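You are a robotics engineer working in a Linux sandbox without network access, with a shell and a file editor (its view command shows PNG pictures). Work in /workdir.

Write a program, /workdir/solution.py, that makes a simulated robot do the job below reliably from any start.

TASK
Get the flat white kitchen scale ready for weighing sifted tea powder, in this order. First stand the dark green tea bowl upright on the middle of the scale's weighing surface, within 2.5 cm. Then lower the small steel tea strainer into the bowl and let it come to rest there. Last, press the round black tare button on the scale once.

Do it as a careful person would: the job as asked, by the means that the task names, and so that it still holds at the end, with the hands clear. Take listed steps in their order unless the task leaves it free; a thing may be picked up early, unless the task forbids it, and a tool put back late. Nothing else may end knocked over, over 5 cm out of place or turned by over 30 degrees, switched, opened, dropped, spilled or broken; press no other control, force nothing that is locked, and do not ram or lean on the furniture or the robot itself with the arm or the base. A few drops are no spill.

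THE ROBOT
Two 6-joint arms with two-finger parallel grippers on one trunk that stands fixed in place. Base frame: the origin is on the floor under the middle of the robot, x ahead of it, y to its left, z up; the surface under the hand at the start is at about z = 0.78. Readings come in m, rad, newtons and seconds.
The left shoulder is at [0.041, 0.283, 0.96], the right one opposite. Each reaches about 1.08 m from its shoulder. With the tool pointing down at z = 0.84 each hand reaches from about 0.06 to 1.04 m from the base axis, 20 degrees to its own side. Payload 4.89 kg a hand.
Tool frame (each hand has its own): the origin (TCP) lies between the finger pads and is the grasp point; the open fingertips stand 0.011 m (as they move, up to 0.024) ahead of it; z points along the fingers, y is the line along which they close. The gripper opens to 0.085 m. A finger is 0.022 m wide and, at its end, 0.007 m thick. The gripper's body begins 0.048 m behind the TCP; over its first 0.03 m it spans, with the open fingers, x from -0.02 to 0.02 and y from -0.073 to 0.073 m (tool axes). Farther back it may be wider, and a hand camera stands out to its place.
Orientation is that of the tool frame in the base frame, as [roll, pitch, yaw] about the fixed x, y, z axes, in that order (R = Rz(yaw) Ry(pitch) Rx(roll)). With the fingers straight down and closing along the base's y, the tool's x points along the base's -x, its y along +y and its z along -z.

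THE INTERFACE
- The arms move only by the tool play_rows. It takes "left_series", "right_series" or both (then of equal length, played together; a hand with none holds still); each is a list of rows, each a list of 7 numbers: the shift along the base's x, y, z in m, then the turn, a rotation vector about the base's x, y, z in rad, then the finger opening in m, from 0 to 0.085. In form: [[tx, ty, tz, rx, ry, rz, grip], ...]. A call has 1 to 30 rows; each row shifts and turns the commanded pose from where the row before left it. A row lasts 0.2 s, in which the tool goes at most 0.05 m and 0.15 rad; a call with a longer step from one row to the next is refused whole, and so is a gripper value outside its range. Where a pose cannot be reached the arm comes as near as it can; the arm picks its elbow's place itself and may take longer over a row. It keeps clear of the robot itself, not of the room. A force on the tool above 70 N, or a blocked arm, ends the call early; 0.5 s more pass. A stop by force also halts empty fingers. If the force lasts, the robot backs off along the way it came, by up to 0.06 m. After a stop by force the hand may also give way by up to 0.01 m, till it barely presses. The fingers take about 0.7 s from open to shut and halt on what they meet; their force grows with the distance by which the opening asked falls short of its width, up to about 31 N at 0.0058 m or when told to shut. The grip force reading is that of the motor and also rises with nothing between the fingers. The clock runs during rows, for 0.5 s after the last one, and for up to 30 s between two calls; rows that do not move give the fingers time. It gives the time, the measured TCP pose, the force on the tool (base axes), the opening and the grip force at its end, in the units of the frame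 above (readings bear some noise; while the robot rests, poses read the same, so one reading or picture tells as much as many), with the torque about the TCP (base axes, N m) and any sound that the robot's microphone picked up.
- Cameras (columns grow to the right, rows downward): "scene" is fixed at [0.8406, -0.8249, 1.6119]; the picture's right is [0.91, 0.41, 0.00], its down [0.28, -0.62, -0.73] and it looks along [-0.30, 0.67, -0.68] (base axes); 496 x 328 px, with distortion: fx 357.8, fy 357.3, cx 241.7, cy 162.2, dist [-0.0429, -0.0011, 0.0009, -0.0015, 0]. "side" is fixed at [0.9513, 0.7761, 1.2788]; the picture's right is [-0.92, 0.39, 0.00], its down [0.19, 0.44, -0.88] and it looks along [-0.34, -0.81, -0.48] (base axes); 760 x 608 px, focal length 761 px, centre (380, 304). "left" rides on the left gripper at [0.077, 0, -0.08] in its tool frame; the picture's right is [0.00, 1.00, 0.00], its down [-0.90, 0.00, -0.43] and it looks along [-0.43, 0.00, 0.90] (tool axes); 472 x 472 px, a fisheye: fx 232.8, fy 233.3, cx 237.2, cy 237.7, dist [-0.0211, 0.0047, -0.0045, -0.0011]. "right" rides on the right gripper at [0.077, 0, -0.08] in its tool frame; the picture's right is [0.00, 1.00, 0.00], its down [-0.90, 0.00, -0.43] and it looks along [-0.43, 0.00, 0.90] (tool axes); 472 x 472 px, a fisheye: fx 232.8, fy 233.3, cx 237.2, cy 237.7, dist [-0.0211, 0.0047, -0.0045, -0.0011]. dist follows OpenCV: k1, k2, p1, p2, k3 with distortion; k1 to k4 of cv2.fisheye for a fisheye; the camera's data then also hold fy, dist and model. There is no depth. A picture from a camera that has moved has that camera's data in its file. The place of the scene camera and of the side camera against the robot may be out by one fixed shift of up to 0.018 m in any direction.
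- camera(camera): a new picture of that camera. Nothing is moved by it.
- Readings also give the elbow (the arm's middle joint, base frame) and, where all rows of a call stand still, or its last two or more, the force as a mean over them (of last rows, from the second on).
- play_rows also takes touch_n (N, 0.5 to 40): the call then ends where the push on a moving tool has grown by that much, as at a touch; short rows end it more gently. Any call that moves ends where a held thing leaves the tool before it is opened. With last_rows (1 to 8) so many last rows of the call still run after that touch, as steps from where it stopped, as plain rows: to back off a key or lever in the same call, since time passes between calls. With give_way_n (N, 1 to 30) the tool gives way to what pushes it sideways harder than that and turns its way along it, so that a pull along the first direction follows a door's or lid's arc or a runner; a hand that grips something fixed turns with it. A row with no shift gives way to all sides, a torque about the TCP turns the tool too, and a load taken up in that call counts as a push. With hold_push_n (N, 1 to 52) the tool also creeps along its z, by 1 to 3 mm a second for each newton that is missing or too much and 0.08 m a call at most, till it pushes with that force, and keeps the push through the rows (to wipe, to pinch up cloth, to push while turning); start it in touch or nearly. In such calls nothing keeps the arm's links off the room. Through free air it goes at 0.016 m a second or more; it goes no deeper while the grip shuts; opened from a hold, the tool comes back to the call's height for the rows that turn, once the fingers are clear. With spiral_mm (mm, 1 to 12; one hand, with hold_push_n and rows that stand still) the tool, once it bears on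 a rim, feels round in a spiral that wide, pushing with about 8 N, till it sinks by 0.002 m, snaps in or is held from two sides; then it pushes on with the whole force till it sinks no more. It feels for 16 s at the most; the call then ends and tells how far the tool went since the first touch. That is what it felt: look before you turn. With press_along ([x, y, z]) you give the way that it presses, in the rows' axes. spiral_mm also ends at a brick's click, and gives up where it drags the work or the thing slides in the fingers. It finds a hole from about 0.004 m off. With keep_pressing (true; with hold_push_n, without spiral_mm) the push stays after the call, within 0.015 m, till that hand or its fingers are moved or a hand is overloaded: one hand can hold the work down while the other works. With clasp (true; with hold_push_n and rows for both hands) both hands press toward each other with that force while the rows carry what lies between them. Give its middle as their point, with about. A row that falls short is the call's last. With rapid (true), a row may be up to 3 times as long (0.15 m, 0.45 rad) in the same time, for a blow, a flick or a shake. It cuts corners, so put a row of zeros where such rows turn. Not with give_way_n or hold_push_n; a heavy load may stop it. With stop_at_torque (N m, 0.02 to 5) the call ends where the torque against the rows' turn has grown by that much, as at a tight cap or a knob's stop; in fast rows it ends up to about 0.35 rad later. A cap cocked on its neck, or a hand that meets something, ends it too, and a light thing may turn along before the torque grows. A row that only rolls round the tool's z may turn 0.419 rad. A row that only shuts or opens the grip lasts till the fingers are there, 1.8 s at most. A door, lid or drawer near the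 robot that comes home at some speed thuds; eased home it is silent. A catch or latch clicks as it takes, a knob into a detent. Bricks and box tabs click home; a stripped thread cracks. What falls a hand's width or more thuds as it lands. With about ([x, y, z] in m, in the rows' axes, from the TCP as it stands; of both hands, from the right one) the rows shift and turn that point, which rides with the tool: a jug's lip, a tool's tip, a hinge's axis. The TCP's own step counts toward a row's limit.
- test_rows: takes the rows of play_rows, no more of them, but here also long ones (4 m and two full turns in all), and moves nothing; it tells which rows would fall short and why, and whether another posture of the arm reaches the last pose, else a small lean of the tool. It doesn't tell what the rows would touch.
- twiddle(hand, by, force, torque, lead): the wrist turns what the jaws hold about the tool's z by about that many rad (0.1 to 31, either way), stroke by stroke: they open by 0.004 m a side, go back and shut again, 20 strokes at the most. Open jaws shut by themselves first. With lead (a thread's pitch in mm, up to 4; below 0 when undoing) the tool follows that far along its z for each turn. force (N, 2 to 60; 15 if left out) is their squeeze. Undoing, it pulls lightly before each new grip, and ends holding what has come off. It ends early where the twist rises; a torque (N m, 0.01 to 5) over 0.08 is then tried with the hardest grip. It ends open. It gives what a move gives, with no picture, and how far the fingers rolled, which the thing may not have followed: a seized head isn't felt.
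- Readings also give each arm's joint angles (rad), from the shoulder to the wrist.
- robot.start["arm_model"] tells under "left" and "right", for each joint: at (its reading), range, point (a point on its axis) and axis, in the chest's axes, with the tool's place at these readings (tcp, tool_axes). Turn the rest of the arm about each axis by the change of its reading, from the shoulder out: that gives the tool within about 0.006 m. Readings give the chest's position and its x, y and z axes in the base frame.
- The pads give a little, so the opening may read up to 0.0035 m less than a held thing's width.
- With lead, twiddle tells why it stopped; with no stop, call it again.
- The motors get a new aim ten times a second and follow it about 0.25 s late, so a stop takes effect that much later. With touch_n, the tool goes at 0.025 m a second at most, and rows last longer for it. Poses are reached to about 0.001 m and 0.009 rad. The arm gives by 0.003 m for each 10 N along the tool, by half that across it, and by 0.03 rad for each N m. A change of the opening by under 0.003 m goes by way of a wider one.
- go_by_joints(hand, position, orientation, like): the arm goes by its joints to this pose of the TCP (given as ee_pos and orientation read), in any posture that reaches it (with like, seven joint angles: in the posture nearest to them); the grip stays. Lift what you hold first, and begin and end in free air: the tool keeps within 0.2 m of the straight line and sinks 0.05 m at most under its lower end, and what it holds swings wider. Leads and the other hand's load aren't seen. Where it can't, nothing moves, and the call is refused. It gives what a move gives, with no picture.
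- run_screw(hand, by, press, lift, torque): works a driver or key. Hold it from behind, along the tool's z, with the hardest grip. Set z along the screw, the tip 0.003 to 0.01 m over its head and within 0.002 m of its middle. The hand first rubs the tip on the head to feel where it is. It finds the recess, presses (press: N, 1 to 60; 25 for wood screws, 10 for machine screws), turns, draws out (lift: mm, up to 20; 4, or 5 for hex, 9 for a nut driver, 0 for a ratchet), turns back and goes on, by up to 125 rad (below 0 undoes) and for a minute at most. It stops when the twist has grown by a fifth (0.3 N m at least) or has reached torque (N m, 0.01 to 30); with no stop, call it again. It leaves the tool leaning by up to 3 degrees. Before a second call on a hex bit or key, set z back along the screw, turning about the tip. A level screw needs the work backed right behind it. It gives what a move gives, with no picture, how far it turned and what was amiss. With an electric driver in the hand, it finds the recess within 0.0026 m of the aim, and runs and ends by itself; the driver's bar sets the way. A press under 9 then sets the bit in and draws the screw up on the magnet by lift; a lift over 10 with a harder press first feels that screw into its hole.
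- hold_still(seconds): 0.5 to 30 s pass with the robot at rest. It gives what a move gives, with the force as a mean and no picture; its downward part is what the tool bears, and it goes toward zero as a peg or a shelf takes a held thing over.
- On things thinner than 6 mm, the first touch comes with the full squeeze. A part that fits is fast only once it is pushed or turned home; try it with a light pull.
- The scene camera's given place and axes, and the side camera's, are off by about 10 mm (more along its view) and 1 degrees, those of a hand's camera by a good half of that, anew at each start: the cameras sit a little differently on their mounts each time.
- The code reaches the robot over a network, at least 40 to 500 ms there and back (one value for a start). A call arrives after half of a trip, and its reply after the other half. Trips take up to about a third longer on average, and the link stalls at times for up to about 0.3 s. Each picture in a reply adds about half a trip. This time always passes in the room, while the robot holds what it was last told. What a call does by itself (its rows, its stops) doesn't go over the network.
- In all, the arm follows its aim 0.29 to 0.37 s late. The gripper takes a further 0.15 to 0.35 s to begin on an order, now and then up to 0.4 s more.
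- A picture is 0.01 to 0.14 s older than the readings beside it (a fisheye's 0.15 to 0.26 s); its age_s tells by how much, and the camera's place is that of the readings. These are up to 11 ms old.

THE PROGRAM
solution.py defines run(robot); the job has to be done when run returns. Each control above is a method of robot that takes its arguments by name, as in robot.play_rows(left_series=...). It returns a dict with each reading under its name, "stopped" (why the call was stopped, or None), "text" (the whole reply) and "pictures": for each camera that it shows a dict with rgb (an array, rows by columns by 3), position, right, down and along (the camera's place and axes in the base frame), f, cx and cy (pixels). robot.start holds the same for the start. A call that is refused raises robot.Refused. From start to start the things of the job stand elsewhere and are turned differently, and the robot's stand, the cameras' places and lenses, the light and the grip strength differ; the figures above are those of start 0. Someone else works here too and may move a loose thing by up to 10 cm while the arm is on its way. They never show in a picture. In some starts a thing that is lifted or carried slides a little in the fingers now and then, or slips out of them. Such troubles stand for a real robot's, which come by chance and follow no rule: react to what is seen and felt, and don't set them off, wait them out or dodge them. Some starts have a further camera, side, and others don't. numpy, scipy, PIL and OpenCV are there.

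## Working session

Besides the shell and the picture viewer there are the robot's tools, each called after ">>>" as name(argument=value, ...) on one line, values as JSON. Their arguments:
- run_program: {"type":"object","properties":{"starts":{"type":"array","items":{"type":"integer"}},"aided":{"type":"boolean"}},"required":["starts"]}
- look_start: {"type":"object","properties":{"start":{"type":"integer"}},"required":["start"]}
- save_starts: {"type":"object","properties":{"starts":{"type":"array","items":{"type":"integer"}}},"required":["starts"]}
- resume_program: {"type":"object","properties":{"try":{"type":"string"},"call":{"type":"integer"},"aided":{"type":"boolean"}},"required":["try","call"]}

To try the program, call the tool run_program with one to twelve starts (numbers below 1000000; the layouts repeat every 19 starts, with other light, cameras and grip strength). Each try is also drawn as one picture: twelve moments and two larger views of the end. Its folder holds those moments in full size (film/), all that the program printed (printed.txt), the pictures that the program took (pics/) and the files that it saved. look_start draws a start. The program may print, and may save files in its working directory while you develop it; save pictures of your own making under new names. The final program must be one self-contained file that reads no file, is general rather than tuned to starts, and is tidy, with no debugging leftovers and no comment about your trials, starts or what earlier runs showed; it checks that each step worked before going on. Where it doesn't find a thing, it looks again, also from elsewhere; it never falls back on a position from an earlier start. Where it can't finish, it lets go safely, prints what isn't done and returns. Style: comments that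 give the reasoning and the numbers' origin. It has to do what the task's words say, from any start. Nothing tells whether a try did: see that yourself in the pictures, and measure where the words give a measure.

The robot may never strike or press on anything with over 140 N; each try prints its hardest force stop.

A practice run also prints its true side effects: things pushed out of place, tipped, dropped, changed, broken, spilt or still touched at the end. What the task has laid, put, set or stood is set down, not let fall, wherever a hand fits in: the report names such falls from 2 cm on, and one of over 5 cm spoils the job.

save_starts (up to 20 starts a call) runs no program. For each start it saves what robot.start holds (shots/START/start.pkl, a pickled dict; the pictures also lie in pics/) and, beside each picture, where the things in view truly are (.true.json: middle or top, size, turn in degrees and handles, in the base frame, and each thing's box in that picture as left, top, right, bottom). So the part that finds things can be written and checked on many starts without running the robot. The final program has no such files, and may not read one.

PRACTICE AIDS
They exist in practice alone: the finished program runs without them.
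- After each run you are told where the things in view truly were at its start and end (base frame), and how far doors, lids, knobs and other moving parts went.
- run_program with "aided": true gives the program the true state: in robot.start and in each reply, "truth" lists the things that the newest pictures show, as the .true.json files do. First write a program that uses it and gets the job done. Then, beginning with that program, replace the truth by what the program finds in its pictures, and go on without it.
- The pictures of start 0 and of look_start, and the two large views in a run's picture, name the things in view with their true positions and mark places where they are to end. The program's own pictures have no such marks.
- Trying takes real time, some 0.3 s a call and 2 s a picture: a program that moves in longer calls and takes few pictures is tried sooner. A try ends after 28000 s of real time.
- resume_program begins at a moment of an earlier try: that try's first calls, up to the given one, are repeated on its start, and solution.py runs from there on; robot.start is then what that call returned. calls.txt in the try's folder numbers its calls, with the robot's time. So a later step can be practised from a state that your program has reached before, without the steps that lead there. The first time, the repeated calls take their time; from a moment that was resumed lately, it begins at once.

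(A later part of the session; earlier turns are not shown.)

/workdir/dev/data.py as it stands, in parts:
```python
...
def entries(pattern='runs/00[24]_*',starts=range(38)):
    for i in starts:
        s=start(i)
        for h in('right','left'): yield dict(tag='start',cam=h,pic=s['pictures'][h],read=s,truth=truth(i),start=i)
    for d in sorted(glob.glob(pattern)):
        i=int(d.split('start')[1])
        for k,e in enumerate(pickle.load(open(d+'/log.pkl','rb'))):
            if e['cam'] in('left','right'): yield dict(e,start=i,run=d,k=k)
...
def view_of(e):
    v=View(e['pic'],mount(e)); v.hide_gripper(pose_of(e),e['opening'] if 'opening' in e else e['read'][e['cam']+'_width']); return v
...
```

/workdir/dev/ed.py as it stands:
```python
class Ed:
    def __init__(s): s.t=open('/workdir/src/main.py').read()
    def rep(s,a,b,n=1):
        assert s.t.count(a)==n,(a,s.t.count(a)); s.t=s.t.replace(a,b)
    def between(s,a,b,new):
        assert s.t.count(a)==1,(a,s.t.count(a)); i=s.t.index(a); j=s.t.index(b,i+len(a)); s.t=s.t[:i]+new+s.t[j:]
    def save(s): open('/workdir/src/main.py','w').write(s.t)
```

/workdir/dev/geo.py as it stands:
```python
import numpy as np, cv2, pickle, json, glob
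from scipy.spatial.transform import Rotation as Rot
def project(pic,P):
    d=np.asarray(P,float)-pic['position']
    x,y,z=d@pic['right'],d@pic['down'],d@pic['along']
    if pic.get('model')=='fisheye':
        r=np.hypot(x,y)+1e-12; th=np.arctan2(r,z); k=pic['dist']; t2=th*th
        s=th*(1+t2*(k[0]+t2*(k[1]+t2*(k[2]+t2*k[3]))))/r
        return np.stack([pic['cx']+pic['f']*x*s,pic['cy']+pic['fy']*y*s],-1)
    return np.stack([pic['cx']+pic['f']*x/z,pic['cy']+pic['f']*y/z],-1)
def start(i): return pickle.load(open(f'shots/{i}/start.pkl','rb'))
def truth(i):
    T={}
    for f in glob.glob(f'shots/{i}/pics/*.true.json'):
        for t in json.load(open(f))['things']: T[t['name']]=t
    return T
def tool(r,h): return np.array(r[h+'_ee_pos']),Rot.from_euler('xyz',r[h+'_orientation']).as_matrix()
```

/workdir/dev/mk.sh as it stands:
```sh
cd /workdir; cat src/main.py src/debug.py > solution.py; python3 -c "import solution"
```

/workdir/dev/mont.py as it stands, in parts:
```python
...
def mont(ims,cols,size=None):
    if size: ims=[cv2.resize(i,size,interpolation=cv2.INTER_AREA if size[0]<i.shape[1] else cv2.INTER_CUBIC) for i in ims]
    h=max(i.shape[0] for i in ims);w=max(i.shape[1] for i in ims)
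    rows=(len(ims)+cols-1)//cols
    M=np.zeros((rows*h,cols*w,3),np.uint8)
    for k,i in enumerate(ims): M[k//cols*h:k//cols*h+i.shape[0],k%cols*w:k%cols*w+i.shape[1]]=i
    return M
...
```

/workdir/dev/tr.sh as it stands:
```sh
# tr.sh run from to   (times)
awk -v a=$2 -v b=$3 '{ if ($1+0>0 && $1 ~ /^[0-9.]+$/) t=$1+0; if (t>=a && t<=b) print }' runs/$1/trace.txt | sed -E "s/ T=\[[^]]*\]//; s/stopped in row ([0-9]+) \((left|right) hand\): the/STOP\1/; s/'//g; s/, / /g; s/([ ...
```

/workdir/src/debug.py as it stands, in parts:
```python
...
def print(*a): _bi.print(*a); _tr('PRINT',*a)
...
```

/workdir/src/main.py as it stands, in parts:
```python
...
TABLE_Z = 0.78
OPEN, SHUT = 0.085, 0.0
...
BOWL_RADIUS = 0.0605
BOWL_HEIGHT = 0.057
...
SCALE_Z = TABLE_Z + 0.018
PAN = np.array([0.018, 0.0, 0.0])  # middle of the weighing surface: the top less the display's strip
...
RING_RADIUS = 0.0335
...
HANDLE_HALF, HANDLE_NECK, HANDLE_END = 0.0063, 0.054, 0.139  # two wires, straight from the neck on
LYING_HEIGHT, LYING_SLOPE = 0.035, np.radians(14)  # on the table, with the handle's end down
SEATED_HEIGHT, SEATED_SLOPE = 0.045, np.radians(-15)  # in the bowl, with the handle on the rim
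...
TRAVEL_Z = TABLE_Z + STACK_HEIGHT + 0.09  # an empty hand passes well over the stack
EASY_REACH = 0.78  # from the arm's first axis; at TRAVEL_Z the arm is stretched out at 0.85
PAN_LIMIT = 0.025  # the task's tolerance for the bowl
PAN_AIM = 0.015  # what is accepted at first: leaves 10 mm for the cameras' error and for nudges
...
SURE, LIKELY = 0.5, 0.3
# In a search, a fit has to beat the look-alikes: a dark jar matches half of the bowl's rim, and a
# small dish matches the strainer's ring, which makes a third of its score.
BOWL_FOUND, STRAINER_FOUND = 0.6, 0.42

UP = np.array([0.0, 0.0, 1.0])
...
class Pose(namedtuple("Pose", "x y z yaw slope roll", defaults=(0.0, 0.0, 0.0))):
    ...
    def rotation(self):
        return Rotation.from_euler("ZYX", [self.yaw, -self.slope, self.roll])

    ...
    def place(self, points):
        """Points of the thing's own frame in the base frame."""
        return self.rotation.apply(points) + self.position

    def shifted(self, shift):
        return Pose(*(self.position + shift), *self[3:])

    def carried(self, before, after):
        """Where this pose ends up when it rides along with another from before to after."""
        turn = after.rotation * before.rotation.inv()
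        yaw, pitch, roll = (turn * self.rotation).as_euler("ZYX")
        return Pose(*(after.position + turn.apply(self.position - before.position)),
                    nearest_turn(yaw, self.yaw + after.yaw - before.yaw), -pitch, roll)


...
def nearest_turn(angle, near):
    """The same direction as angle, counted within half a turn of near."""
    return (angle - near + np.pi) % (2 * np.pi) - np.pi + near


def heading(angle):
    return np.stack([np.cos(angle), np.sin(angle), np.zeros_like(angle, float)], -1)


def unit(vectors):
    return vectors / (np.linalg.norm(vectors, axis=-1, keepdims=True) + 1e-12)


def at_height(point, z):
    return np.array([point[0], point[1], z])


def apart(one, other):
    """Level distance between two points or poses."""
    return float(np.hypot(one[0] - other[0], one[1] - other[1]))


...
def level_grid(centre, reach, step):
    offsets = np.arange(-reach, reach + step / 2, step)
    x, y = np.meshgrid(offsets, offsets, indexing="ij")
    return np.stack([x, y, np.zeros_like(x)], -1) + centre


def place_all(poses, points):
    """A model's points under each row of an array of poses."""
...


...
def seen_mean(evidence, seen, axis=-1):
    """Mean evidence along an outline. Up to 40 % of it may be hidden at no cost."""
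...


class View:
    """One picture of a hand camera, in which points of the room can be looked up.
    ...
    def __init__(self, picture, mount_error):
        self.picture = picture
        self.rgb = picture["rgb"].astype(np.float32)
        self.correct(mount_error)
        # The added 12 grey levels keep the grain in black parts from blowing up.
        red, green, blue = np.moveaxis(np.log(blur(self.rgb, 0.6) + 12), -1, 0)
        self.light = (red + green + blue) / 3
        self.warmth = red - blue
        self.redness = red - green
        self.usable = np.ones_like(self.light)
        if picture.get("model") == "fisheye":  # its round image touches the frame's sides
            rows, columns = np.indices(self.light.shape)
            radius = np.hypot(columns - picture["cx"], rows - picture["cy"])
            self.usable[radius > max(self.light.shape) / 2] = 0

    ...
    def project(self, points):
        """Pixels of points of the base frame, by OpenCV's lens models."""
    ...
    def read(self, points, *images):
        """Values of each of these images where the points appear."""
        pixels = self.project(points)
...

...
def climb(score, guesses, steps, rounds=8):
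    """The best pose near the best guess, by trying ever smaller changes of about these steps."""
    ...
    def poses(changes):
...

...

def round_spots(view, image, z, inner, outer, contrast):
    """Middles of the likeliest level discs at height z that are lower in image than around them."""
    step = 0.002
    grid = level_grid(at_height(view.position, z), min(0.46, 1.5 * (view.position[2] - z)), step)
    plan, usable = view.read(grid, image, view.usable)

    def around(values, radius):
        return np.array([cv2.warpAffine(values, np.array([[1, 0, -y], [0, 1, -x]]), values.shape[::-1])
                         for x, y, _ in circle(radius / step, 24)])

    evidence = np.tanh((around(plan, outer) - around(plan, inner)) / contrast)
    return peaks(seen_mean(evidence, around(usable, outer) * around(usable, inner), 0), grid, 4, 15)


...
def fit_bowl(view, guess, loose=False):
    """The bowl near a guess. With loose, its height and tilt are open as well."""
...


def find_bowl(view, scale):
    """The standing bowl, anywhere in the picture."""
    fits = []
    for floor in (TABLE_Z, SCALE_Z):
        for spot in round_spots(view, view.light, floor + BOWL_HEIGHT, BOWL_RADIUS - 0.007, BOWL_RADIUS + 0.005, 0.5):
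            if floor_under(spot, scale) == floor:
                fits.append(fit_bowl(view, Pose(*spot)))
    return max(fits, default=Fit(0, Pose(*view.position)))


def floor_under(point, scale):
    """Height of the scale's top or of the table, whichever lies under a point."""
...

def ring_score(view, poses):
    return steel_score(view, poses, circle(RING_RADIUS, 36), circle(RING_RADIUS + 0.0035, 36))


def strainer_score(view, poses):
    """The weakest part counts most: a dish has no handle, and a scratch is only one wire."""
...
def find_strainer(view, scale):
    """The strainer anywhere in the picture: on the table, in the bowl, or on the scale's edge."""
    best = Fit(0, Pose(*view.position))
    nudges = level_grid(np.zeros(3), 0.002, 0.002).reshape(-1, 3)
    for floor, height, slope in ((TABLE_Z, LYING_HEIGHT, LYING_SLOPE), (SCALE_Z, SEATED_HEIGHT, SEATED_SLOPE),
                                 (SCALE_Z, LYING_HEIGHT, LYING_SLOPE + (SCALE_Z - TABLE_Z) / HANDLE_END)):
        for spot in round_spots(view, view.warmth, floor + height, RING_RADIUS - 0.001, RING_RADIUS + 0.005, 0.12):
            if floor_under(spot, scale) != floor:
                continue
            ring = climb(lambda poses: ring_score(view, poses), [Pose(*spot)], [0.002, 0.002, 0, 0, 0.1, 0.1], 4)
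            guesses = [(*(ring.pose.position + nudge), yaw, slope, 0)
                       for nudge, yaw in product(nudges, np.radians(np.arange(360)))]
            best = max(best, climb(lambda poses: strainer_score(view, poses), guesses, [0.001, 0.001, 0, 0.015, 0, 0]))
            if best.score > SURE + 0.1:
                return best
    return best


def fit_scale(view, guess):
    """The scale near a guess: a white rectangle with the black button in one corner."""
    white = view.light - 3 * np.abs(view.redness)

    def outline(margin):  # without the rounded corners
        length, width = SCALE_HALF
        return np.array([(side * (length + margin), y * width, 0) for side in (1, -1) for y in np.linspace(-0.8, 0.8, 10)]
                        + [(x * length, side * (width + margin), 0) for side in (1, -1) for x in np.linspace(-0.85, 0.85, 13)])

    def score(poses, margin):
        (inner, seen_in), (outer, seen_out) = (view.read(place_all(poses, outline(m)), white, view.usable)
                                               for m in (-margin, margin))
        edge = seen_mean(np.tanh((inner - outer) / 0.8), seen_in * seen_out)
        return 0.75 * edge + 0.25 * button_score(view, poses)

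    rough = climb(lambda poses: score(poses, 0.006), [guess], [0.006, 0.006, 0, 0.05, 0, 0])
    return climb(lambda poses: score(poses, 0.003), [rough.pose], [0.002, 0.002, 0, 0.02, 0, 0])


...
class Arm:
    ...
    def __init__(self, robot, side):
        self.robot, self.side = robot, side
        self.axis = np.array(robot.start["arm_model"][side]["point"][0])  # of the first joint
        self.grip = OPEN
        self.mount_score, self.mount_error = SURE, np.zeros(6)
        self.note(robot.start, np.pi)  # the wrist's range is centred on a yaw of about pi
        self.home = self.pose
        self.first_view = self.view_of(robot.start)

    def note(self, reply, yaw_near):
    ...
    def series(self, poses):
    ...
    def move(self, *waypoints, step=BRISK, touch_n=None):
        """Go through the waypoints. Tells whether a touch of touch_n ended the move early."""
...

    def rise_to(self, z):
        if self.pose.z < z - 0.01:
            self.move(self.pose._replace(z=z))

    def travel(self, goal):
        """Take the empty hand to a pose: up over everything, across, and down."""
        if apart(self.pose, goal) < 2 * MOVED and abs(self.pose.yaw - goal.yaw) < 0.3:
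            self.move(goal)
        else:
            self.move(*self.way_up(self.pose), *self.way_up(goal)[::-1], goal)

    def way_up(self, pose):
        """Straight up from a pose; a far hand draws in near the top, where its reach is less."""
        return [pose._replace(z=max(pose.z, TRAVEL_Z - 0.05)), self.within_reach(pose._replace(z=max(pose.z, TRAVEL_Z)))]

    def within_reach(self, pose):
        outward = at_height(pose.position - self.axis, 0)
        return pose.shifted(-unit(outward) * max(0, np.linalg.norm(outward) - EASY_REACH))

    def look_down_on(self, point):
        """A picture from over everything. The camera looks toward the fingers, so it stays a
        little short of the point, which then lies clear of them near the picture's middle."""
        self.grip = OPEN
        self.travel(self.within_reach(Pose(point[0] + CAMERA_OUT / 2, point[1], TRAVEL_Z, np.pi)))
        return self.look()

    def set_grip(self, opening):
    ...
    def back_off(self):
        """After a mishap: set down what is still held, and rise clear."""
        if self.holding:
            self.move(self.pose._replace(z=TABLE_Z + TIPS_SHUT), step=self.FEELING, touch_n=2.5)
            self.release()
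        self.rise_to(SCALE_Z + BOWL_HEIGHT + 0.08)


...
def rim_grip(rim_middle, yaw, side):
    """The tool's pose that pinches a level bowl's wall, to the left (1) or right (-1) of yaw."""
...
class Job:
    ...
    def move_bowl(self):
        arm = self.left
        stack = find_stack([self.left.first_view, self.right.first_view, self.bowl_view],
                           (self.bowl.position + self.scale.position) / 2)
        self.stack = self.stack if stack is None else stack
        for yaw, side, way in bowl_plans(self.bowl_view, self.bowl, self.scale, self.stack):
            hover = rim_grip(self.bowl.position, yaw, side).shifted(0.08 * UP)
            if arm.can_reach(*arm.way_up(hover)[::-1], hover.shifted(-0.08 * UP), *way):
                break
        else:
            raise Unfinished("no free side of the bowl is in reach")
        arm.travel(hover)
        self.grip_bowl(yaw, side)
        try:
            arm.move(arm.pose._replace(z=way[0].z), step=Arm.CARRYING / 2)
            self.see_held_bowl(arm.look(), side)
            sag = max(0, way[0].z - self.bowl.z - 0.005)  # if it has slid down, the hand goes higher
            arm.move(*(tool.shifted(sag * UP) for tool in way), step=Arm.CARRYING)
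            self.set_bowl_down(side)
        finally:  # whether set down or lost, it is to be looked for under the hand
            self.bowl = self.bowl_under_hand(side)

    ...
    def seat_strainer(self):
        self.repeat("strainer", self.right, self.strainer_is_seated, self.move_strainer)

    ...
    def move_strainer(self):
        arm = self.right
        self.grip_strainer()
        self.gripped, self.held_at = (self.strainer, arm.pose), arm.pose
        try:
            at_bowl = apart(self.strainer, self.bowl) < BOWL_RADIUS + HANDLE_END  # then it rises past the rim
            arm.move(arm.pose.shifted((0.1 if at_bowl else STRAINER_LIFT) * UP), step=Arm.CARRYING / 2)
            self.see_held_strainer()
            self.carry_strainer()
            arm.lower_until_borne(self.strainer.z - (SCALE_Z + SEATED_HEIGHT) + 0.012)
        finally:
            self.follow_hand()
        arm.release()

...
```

View /workdir/dev/v.png

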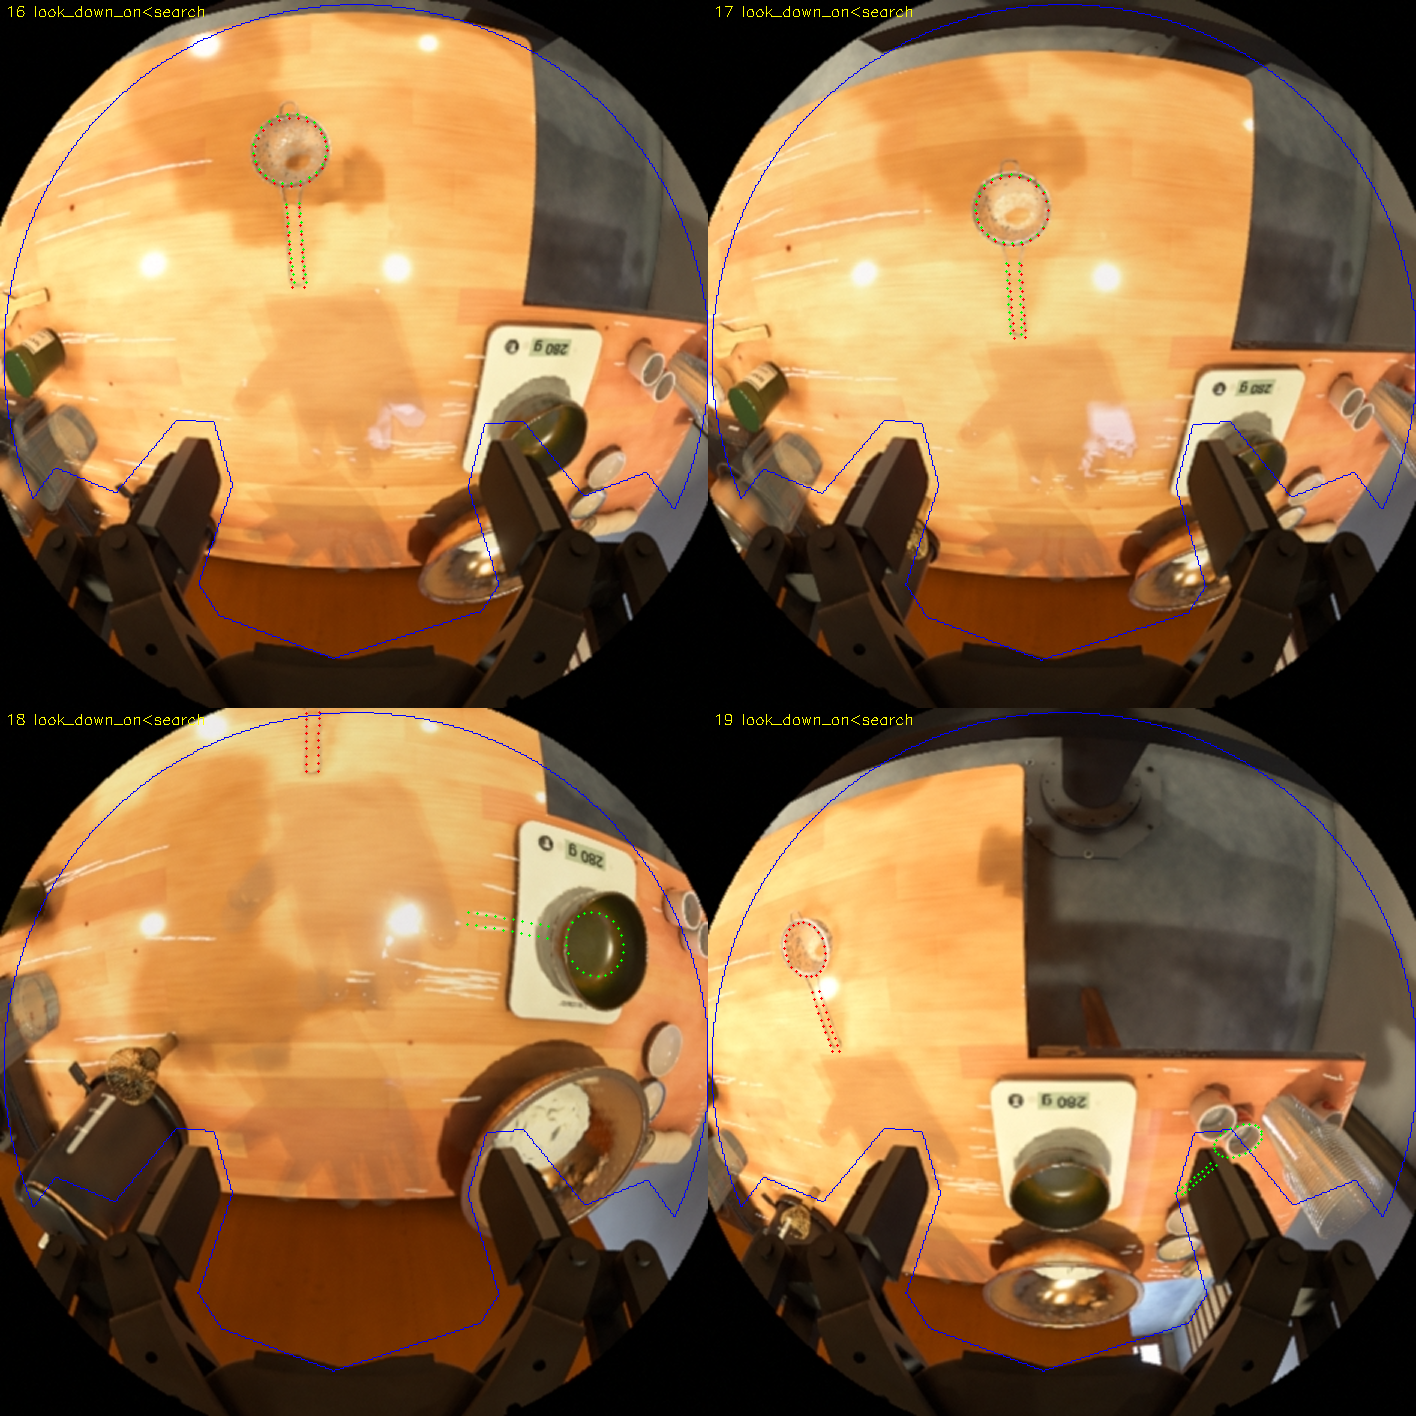

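```bash
cd /workdir && cat >> dev/data.py <<'E'
def true_strainer(e):
    t=e['truth']['tea strainer']; T=Pose(*t['centre'],np.radians(t['yaw']),np.radians(14 if t['centre'][2]<.807 else 14-t['tilt'])); return Pose(*T.place([.0453,0,0]),*T[3:])
def true_scale(e): return Pose(*(np.array(e['truth']['kitchen scale pan']['top'])-PAN))
E
cat > dev/t_wire.py <<'E'
from data import *
rows=[]
for e in entries('runs/00[678]_*',[]):
    if e['cam']!='right' or not e['tag'].startswith('look_down'): continue
    T=true_strainer(e); v=view_of(e)
    if T.z>.82 or apart(T,v.position)>.2: continue
    F=climb(lambda p:strainer_score(v,p),[T],[.001,.001,0,.015,0,0]); rows.append((F.score,e['start'],e['k'],F.pose,v))
rows.sort(key=lambda r:r[0]); print([(round(r[0],2),r[1]) for r in rows])
ims=[]
for s,i,k,P,v in rows[:12]:
    g=np.array([[(x,y,0) for x in np.linspace(-.16,.06,440)] for y in np.linspace(-.045,.045,180)])
    px=v.project(g@P.rotation.as_matrix().T+P.position).astype(np.float32)
    im=cv2.remap(v.rgb,px,None,cv2.INTER_CUBIC).clip(0,255).astype(np.uint8)[:,:,::-1].copy()
    cv2.putText(im,f'{i} {k} {s:.2f}',(5,16),0,.5,(0,0,0),1); ims.append(im)
cv2.imwrite('dev/v.png',mont(ims,3))
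E
python3 dev/t_wire.py
```

```text
[(0.31, 1), (0.32, 13), (0.35, 13), (0.36, 8), (0.43, 12), (0.45, 1), (0.48, 8), (0.51, 9), (0.52, 15), (0.59, 13), (0.61, 0), (0.7, 0), (0.7, 8), (0.71, 12), (0.71, 11), (0.71, 4), (0.74, 13), (0.78, 17), (0.79, 17), (0.8, 10), (0.8, 16), (0.8, 16), (0.8, 4), (0.81, 12), (0.82, 4), (0.83, 10), (0.84, 11), (0.84, 8), (0.84, 8), (0.85, 18), (0.86, 8), (0.86, 9), (0.86, 8), (0.88, 18), (0.89, 2), (0.89, 8), (0.9, 15), (0.92, 2)]
```

View /workdir/dev/v.png

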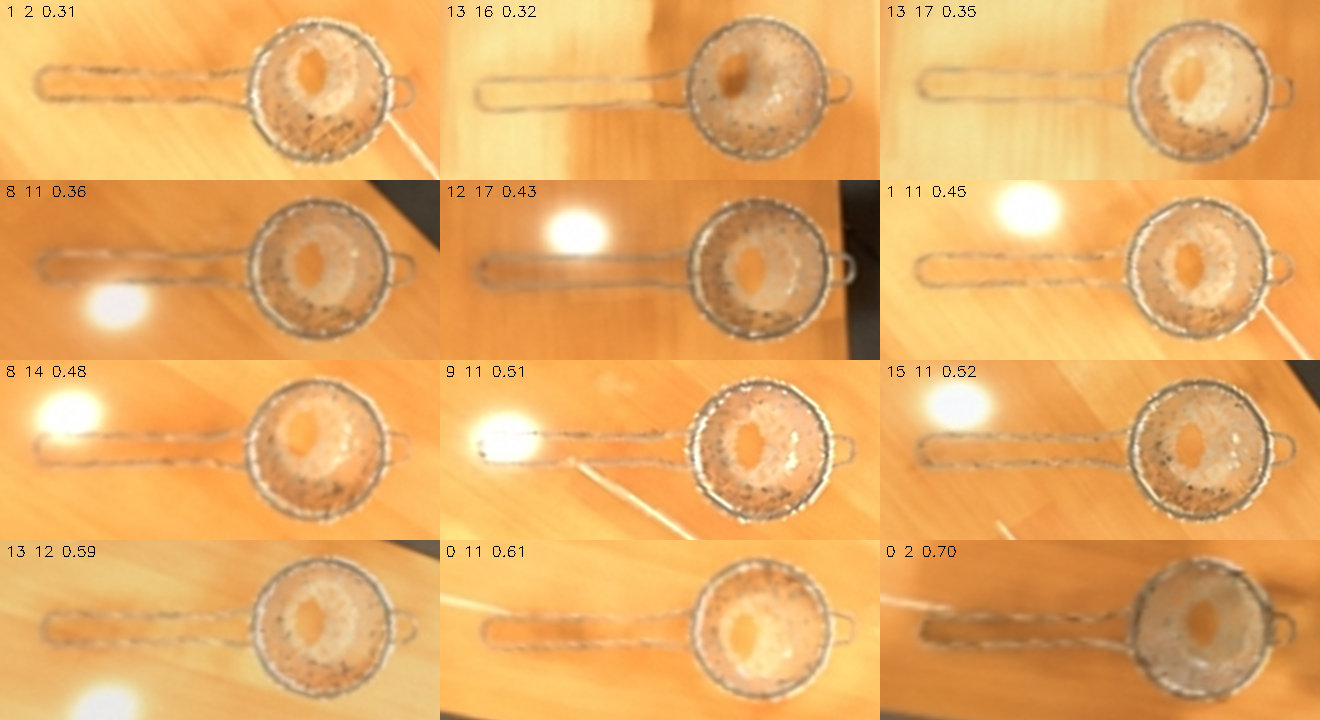

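```bash
cd /workdir && nproc && cat > dev/t_steel.py <<'E'
from data import *
from multiprocessing import Pool
cv2.setNumThreads(1)
def make(k,div,asym):
    def steel_score(view, poses, line, *flanks):
        warmth, red, light, seen = np.swapaxes([view.read(place_all(poses, points), view.warmth, view.red, view.light, view.usable) for points in (line, *flanks)], 0, 1)
        over_dark = light[1:].max(0) < View.DARK
        over_white = (light[1:].min(0) > View.BRIGHT) & (warmth[1:].max(0) < 0.45)
        def dip(v):
            d=v[1:]-v[0]; return asym*d.min(0)+(1-asym)*d.mean(0)
        contrast = np.select([over_dark, over_white], [dip(-light) / 0.4, dip(light) / 0.15], dip(warmth+k*red) / div)
        return seen_mean(np.tanh(contrast), seen.min(0))
    return steel_score
V=[(0,.1,1),(2,.15,1),(2,.15,.5),(3,.2,.5),(1.5,.1,.5),(2,.15,0),(5,.3,.5)]
E=[e for e in entries('runs/00[678]_*',[]) if e['cam']=='right' and e['tag'].split('<')[0] in('look_down_on','strainer_is_seated','grip_strainer')]
def job(i):
    e=E[i]; T=true_strainer(e); v=view_of(e); v.red=v.light+(v.warmth+v.redness)/3; sc=true_scale(e); out=[]
    nud=level_grid(np.zeros(3),.002,.002).reshape(-1,3)
    spots=[(s,sl) for fl,h,sl in((TABLE_Z, LYING_HEIGHT, LYING_SLOPE), (SCALE_Z, SEATED_HEIGHT, SEATED_SLOPE)) for s in round_spots(v,v.warmth,fl+h,RING_RADIUS-.001,RING_RADIUS+.005,.12) if floor_under(s,sc)==fl]
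    hit=any(apart(s,T)<.012 for s,_ in spots)
    for var in V:
        M.steel_score=make(*var)
        t=climb(lambda p:strainer_score(v,p),[T.shifted(n*1.5) for n in nud],[.002,.002,.001,.015,.01,0]).score; fb=0
        if e['tag'].startswith('look_down'):
          for s,sl in spots:
            r=climb(lambda p:ring_score(v,p),[Pose(*s)],[.002,.002,0,0,.1,.1],4)
            g=[(*(r.pose.position+n),y,sl,0) for n in nud[::2] for y in np.radians(np.arange(360)) if apart(s,T)>.02 or abs(nearest_turn(y-T.yaw,0))>.25]
            fb=max(fb,climb(lambda p:strainer_score(v,p),g,[.001,.001,0,.015,0,0],4).score)
        out.append((t,fb))
    kind=e['tag'].split('<')[0]+(' far' if apart(T,v.position)>.2 else '')
    return kind,hit,np.array(out),(e['start'],e['k'])
R=Pool().map(job,range(len(E)))
for kind in sorted({r[0] for r in R}):
    A=np.array([r[2] for r in R if r[0]==kind]); print(kind,len(A),'spot missed',[r[3] for r in R if r[0]==kind and not r[1]])
    for j,var in enumerate(V): print('  ',var,'true',np.sort(A[:,j,0])[:4].round(2),'med',np.median(A[:,j,0]).round(2),'false',np.sort(A[:,j,1])[-3:].round(2))
E
OMP_NUM_THREADS=1 OPENBLAS_NUM_THREADS=1 python3 dev/t_steel.py
```

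```text
2
grip_strainer 32 spot missed [(8, 13)]
   (0, 0.1, 1) true [-0.07  0.61  0.67  0.73] med 0.94 false [0. 0. 0.]
   (2, 0.15, 1) true [-0.03  0.64  0.7   0.72] med 0.95 false [0. 0. 0.]
   (2, 0.15, 0.5) true [0.03 0.72 0.77 0.8 ] med 0.97 false [0. 0. 0.]
   (3, 0.2, 0.5) true [0.04 0.7  0.77 0.8 ] med 0.96 false [0. 0. 0.]
   (1.5, 0.1, 0.5) true [0.   0.69 0.76 0.8 ] med 0.99 false [0. 0. 0.]
   (2, 0.15, 0) true [0.1  0.8  0.82 0.87] med 0.99 false [0. 0. 0.]
   (5, 0.3, 0.5) true [0.07 0.69 0.77 0.77] med 0.95 false [0. 0. 0.]
look_down_on 41 spot missed [(8, 19), (10, 24), (12, 2)]
   (0, 0.1, 1) true [0.32 0.33 0.4  0.4 ] med 0.81 false [0.31 0.31 0.32]
   (2, 0.15, 1) true [0.57 0.6  0.66 0.67] med 0.81 false [0.32 0.32 0.33]
   (2, 0.15, 0.5) true [0.68 0.68 0.72 0.72] med 0.88 false [0.34 0.35 0.36]
   (3, 0.2, 0.5) true [0.67 0.69 0.7  0.71] med 0.85 false [0.35 0.35 0.37]
   (1.5, 0.1, 0.5) true [0.68 0.68 0.74 0.74] med 0.91 false [0.35 0.37 0.38]
   (2, 0.15, 0) true [0.75 0.77 0.77 0.78] med 0.91 false [0.4  0.4  0.42]
   (5, 0.3, 0.5) true [0.51 0.62 0.66 0.7 ] med 0.83 false [0.35 0.35 0.37]
look_down_on far 10 spot missed [(10, 2), (10, 11), (10, 12), (10, 13), (13, 18), (13, 19), (13, 21), (13, 22)]
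   (0, 0.1, 1) true [-0.13 -0.    0.04  0.07] med 0.19 false [0.24 0.24 0.26]
   (2, 0.15, 1) true [0.03 0.05 0.07 0.1 ] med 0.41 false [0.29 0.29 0.3 ]
   (2, 0.15, 0.5) true [0.04 0.07 0.09 0.13] med 0.49 false [0.3  0.31 0.31]
   (3, 0.2, 0.5) true [0.03 0.08 0.09 0.14] med 0.52 false [0.3  0.3  0.32]
   (1.5, 0.1, 0.5) true [0.04 0.07 0.1  0.14] med 0.5 false [0.3  0.31 0.32]
   (2, 0.15, 0) true [0.04 0.09 0.11 0.15] med 0.57 false [0.3  0.4  0.41]
   (5, 0.3, 0.5) true [0.04 0.09 0.09 0.15] med 0.55 false [0.29 0.3  0.32]
strainer_is_seated 12 spot missed []
   (0, 0.1, 1) true [0.44 0.52 0.58 0.62] med 0.66 false [0. 0. 0.]
   (2, 0.15, 1) true [0.63 0.63 0.68 0.79] med 0.81 false [0. 0. 0.]
   (2, 0.15, 0.5) true [0.64 0.73 0.79 0.81] med 0.82 false [0. 0. 0.]
   (3, 0.2, 0.5) true [0.63 0.63 0.63 0.64] med 0.76 false [0. 0. 0.]
   (1.5, 0.1, 0.5) true [0.76 0.81 0.82 0.83] med 0.85 false [0. 0. 0.]
   (2, 0.15, 0) true [0.52 0.66 0.72 0.79] med 0.83 false [0. 0. 0.]
   (5, 0.3, 0.5) true [0.62 0.62 0.62 0.64] med 0.75 false [0. 0. 0.]
```

```bash
cd /workdir && cat > dev/t_sp.py <<'E'
from data import *
ims=[]
for run,k in (('007_start8',19),('008_start10',24),('008_start12',2),('008_start10',2),('008_start10',13),('008_start10',14)):
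    e=pickle.load(open(f'runs/{run}/log.pkl','rb'))[k]; v=view_of(e); im=e['pic']['rgb'][:,:,::-1].copy()
    for j,s in enumerate(round_spots(v,v.warmth,TABLE_Z+LYING_HEIGHT,RING_RADIUS-.001,RING_RADIUS+.005,.12)):
        cv2.putText(im,str(j),tuple(v.project(s).astype(int)),0,.6,(255,0,0),2)
    cv2.putText(im,f'{run} {k}',(5,16),0,.5,(0,255,255),1); ims.append(im)
cv2.imwrite('dev/v.png',mont(ims,3,(420,420)))
E
python3 dev/t_sp.py; bash dev/tr.sh 008_start10 95 110 | tail -14
```

```text
 95.0 r release [.695 -.064 .944 | 89 -34 -1] w=.0476 F=[-.5 .0 -.6] 
 96.8 r strainer_is_seated [.698 -.080 .945 | 88 0 0] w=.085 F=[-.4 -.5 -1.5] 
 look 23 right 1.0 (bowl [.696 .016 .828] -2.0 0) (strainer [.697 -.03 .856] 88.0 30)
 find_strainer .32 [.701 .013 .843 | 86 -15 0]
 102.1 r travel [.715 .001 1.071 | 180 -0 -0] w=.085 F=[-.4 .4 .7] 
 look 24 right 1.0 (bowl [.696 .016 .828] -2.0 0) (strainer [.697 -.03 .856] 88.0 30)
 find_strainer .36 [.703 .014 .833 | 95 21 0]
 104.7 r travel [.760 -.078 1.070 | 180 -0 -0] w=.085 F=[-.5 -.5 -.1] 
 look 25 right 1.0 (bowl [.696 .016 .828] -2.0 0) (strainer [.697 -.03 .856] 88.0 30)
 find_strainer .63 [.700 .015 .843 | 87 -15 0]
 fit_scale .76 [.680 .018 .798 | 0 0 0]
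 find_bowl .85 [.697 .014 .855 | 0 0 0]
 108.4 r travel [.594 -.039 .899 | 180 0 0] w=.085 F=[.1 .9 -.1] 
 look 26 right 1.0 (bowl [.696 .016 .828] -2.0 0) (strainer [.697 -.03 .856] 88.0 30)
```

View /workdir/dev/v.png

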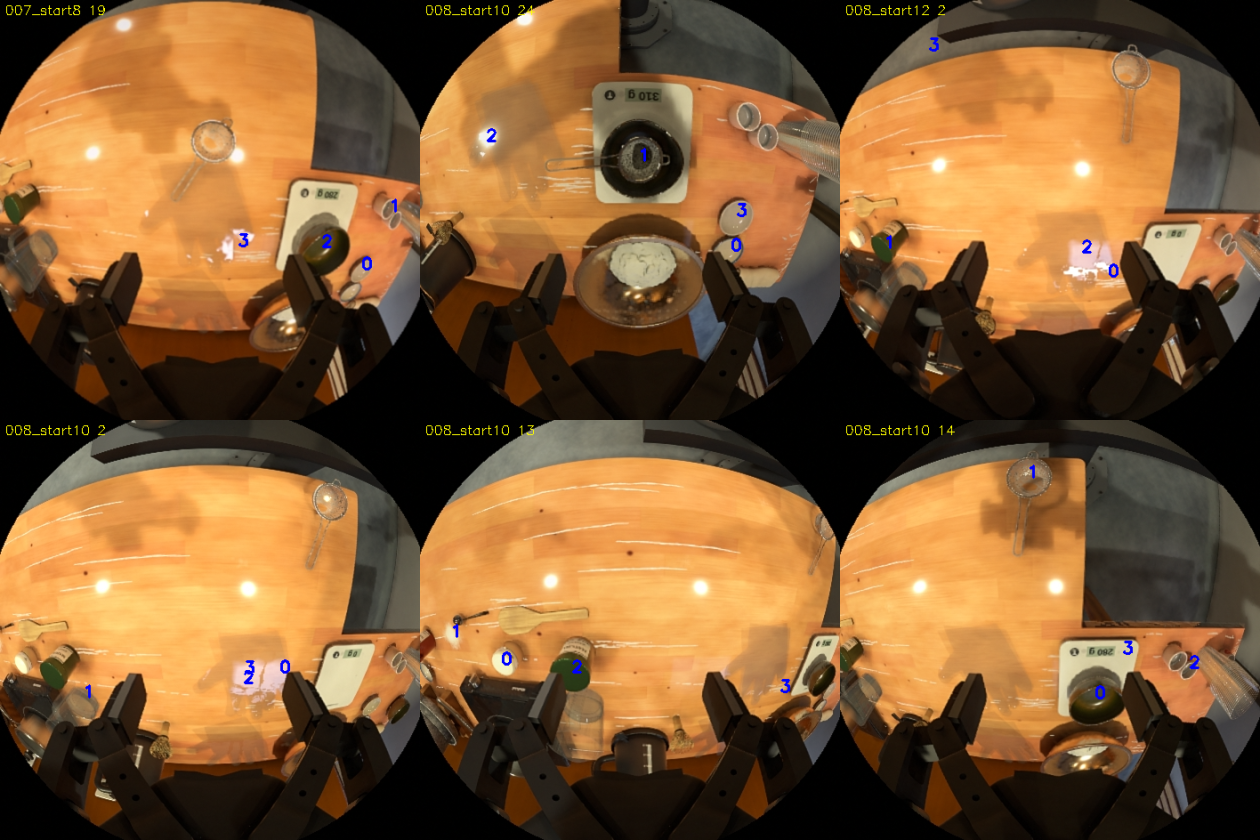

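```bash
cd /workdir && python3 - <<'E'
import sys; sys.path.insert(0,'dev')
from ed import Ed
e=Ed()
e.rep('''        self.redness = red - green
''','''        self.redness = red - green
        self.woodiness = self.warmth + 2 * red  # steel is greyer than dim wood and duller than bright wood
''')
e.between('def steel_score(view, poses, line, *flanks):','def ring_score','''def steel_score(view, poses, line, *flanks):
    """How well a line of steel stands out from its flanks, be they dark, white or wood."""
    warmth, woodiness, light, seen = np.swapaxes(
        [view.read(place_all(poses, points), view.warmth, view.woodiness, view.light, view.usable)
         for points in (line, *flanks)], 0, 1)

    def dip(values):  # the lower flank counts most, or a plain edge would pass for a line
        depths = values[1:] - values[0]
        return (depths.min(0) + depths.mean(0)) / 2

    over_dark = light[1:].max(0) < View.DARK
    over_white = (light[1:].min(0) > View.BRIGHT) & (warmth[1:].max(0) < 0.45)
    contrast = np.select([over_dark, over_white], [dip(-light) / 0.4, dip(light) / 0.15], dip(woodiness) / 0.12)
    return seen_mean(np.tanh(contrast), seen.min(0))


''')
e.rep('''def round_spots(view, image, z, inner, outer, contrast):''','''def round_spots(view, image, z, inner, outer, contrast, count):''')
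e.rep('''around(usable, inner), 0), grid, 4, 15)''','''around(usable, inner), 0), grid, count, 15)''')
e.rep('''        for spot in round_spots(view, view.light, floor + BOWL_HEIGHT, BOWL_RADIUS - 0.007, BOWL_RADIUS + 0.005, 0.5):
            if floor_under(spot, scale) == floor:
                fits.append(fit_bowl(view, Pose(*spot)))
''','''        spots = round_spots(view, view.light, floor + BOWL_HEIGHT, BOWL_RADIUS - 0.007, BOWL_RADIUS + 0.005, 0.5, 6)
        fits += [fit_bowl(view, Pose(*spot)) for spot in spots if floor_under(spot, scale) == floor]
''')
e.between('''    for floor, height, slope in ((TABLE_Z, LYING_HEIGHT''','def fit_scale','''    for floor, height, slope, image in (
            (TABLE_Z, LYING_HEIGHT, LYING_SLOPE, view.woodiness),
            (SCALE_Z, SEATED_HEIGHT, SEATED_SLOPE, -view.light),
            (SCALE_Z, LYING_HEIGHT, LYING_SLOPE + (SCALE_Z - TABLE_Z) / HANDLE_END, view.light)):
        # Glare and crockery are round too, so many spots are tried, and the best rings for a handle.
        spots = round_spots(view, image, floor + height, RING_RADIUS, RING_RADIUS + 0.005, 0.3, 24)
        rings = [climb(partial(ring_score, view), [Pose(*spot)], [0.002, 0.002, 0, 0, 0.1, 0.1], 4)
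                 for spot in spots if floor_under(spot, scale) == floor]
        for _, ring in sorted(rings, reverse=True)[:6]:
            guesses = [(*place, yaw, slope, 0) for place, yaw in product(ring.position + nudges, np.radians(range(360)))]
            best = max(best, climb(partial(strainer_score, view), guesses, [0.001, 0.001, 0, 0.015, 0, 0]))
            if best.score > SURE + 0.2:
                return best
    return best


''')
e.rep('''# In a search, a fit has to beat the look-alikes: a dark jar matches half of the bowl's rim, and a
# small dish matches the strainer's ring, which makes a third of its score.
BOWL_FOUND, STRAINER_FOUND = 0.6, 0.42''','''# In a search, a fit has to beat the look-alikes: a dark jar matches half of the bowl's rim, and a
# small dish matches the strainer's ring, which makes a third of its score.
BOWL_FOUND, STRAINER_FOUND = 0.6, 0.47''')
e.rep('''EASY_REACH = 0.78  # from the arm's first axis; at TRAVEL_Z the arm is stretched out at 0.85
''','''CLEAR_Z = SCALE_Z + BOWL_HEIGHT + 0.06  # the fingertips are over the bowl and the strainer's handle
# Pointing down, the tool reaches 0.9 from where the arm's first axis meets the table's plane.
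EASY_REACH = 0.87
''')
e.rep('''        self.axis = np.array(robot.start["arm_model"][side]["point"][0])  # of the first joint
''','''        self.axis = at_height(robot.start["arm_model"][side]["point"][0], TABLE_Z)  # of the first joint
''')
e.between('''    def rise_to(self, z):''','''    def travel(''','''    def rise_to(self, z):
        if self.pose.z < z - 0.01:
            self.move(self.pose._replace(z=z))

''')
e.between('''    def way_up(self, pose):''','''    def look_down_on''','''    def way_up(self, pose):
        """Straight up from a pose; a far hand draws in near the top, where its reach is less."""
        clear, *higher = (pose._replace(z=max(pose.z, z)) for z in (CLEAR_Z, TRAVEL_Z - 0.05, TRAVEL_Z))
        return [clear, *map(self.within_reach, higher)]

    def within_reach(self, pose):
        reach = np.sqrt(EASY_REACH**2 - (pose.z - TABLE_Z) ** 2)
        return pose.shifted(unit(at_height(self.axis - pose.position, 0)) * max(0, apart(pose, self.axis) - reach))

''')
e.rep('''        self.rise_to(SCALE_Z + BOWL_HEIGHT + 0.08)''','''        self.rise_to(CLEAR_Z)''')
e.rep('''hover.shifted(-0.08 * UP), *way):''','''hover.shifted(-0.08 * UP), *way,
                             way[-1]._replace(z=CLEAR_Z + 0.05)):  # with some reach to spare''')
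e.save()
E
cat > dev/t_all.py <<'E'
from data import *
from multiprocessing import Pool
import time
cv2.setNumThreads(1)
E=[e for e in entries(sys.argv[1],[]) if e['cam']=='right' and any(n=='find_strainer' for n,_ in e.get('fits',[]))]
def job(i):
    e=E[i]; T=true_strainer(e); v=view_of(e); t0=time.time(); F=find_strainer(v,true_scale(e))
    seen=v.read(T.place([[0,0,0],[-.1,0,0]]),v.usable)[0].min()>0
    return e['tag'].split('<')[0],e['run'][5:],e['k'],seen,F.score,apart(F.pose,T),np.degrees(nearest_turn(F.pose.yaw-T.yaw,0)),time.time()-t0
R=Pool().map(job,range(len(E)))
for kind in sorted({r[0] for r in R}):
    G=[r for r in R if r[0]==kind and r[5]<.015 and abs(r[6])<8]; A=np.array([r[4:] for r in G])
    print(kind,len(G),'scores',np.sort(A[:,0])[:5].round(2),'max err',abs(A[:,1:]).max(0).round(3))
    for r in R:
        if r[0]==kind and (r not in G or r[4]<.55): print('   ',*r[1:4],np.round(r[4:],3))
E
OMP_NUM_THREADS=1 OPENBLAS_NUM_THREADS=1 python3 dev/t_all.py 'runs/00[678]_*'; bash dev/mk.sh
```

```text
grip_strainer 16 scores [0.72 0.81 0.88 0.89 0.94] max err [0.003 2.567 0.453]
    007_start8 13 True [ 0.951  0.022 -4.285  0.276]
look_down_on 46 scores [0.5  0.67 0.68 0.69 0.7 ] max err [0.009 2.224 2.652]
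    008_start10 12 True [0.503 0.009 2.224 2.413]
    008_start10 13 False [  0.25    0.78  103.583   1.263]
    008_start13 18 False [  0.428   0.396 -92.457   2.422]
    008_start13 19 True [ 0.286  0.619 54.089  2.291]
    008_start13 21 False [  0.265   0.524 -10.746   2.406]
    008_start13 22 False [ 0.415  0.5   91.14   1.469]
strainer_is_seated 11 scores [0.61 0.64 0.67 0.74 0.75] max err [0.007 1.213 2.573]
    007_start11 19 True [0.549 0.071 1.705 2.482]
```

```bash
cd /workdir && cat > src/inject.py <<'E'

# ======== development: dropped things at chosen places (by the bowl's true start x,y) ========
_play=Arm.play; _job=[None]; _inj={}
_init=Job.__init__
def _i(s,robot):
    _init(s,robot); _job[0]=s
    c=_T['tea bowl']['centre']; k=min(_INJ,key=lambda k:np.hypot(k[0]-c[0],k[1]-c[1])); _inj.update(zip(('left','right'),_INJ[k])); print('inject',_inj)
Job.__init__=_i
def _p(s,poses,**o):
    j=_job[0]; D=_inj.get(s.side)
    if D is not None and s.holding:
        if s.side=='left':
            side=1 if np.dot(j.bowl.position-_g[0].position,heading(_g[0].yaw+np.pi/2))>0 else -1
            d=[apart(p.position-rim_grip(np.zeros(3),p.yaw,-side).position,j.scale.place(PAN)) for p in poses]
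        else: d=[apart(j.gripped[0].carried(j.gripped[1],p),j.bowl) for p in poses]
        hit=np.flatnonzero(np.array(d)<D)
        if len(hit):
            i=max(1,hit[0]); _inj[s.side]=None
            ps=(poses+[poses[-1]]*3)[:i+3]; ser=s.series(ps+[ps[-1]]*4); rows=ser[s.side+'_series']
            for r in rows[max(0,i-2):i+2]: r[6]=s.opening+.012
            rep=s.note(s.robot.play_rows(**ser),ps[-1].yaw); s.set_grip(SHUT); return rep
    if not s.holding: _g[0]=s.pose
    return _play(s,poses,**o)
_g=[None]
Arm.play=_p
E
cat > dev/mki.py <<'E'
import sys; sys.path.insert(0,'dev')
from geo import truth
I={tuple(truth(int(a.split(':')[0])%19)['tea bowl']['centre'][:2]):tuple(float(x) if x else None for x in a.split(':')[1:]) for a in sys.argv[1:]}
open('solution.py','w').write(open('src/main.py').read()+open('src/debug.py').read()+f'\n_INJ={I}\n'+open('src/inject.py').read())
E
python3 dev/mki.py 14:0.2:0.11 13:0.15:0.08 3:0.1:0.055 5:0.06:0.03; python3 -c "import solution"
```

```text
(no output)
```

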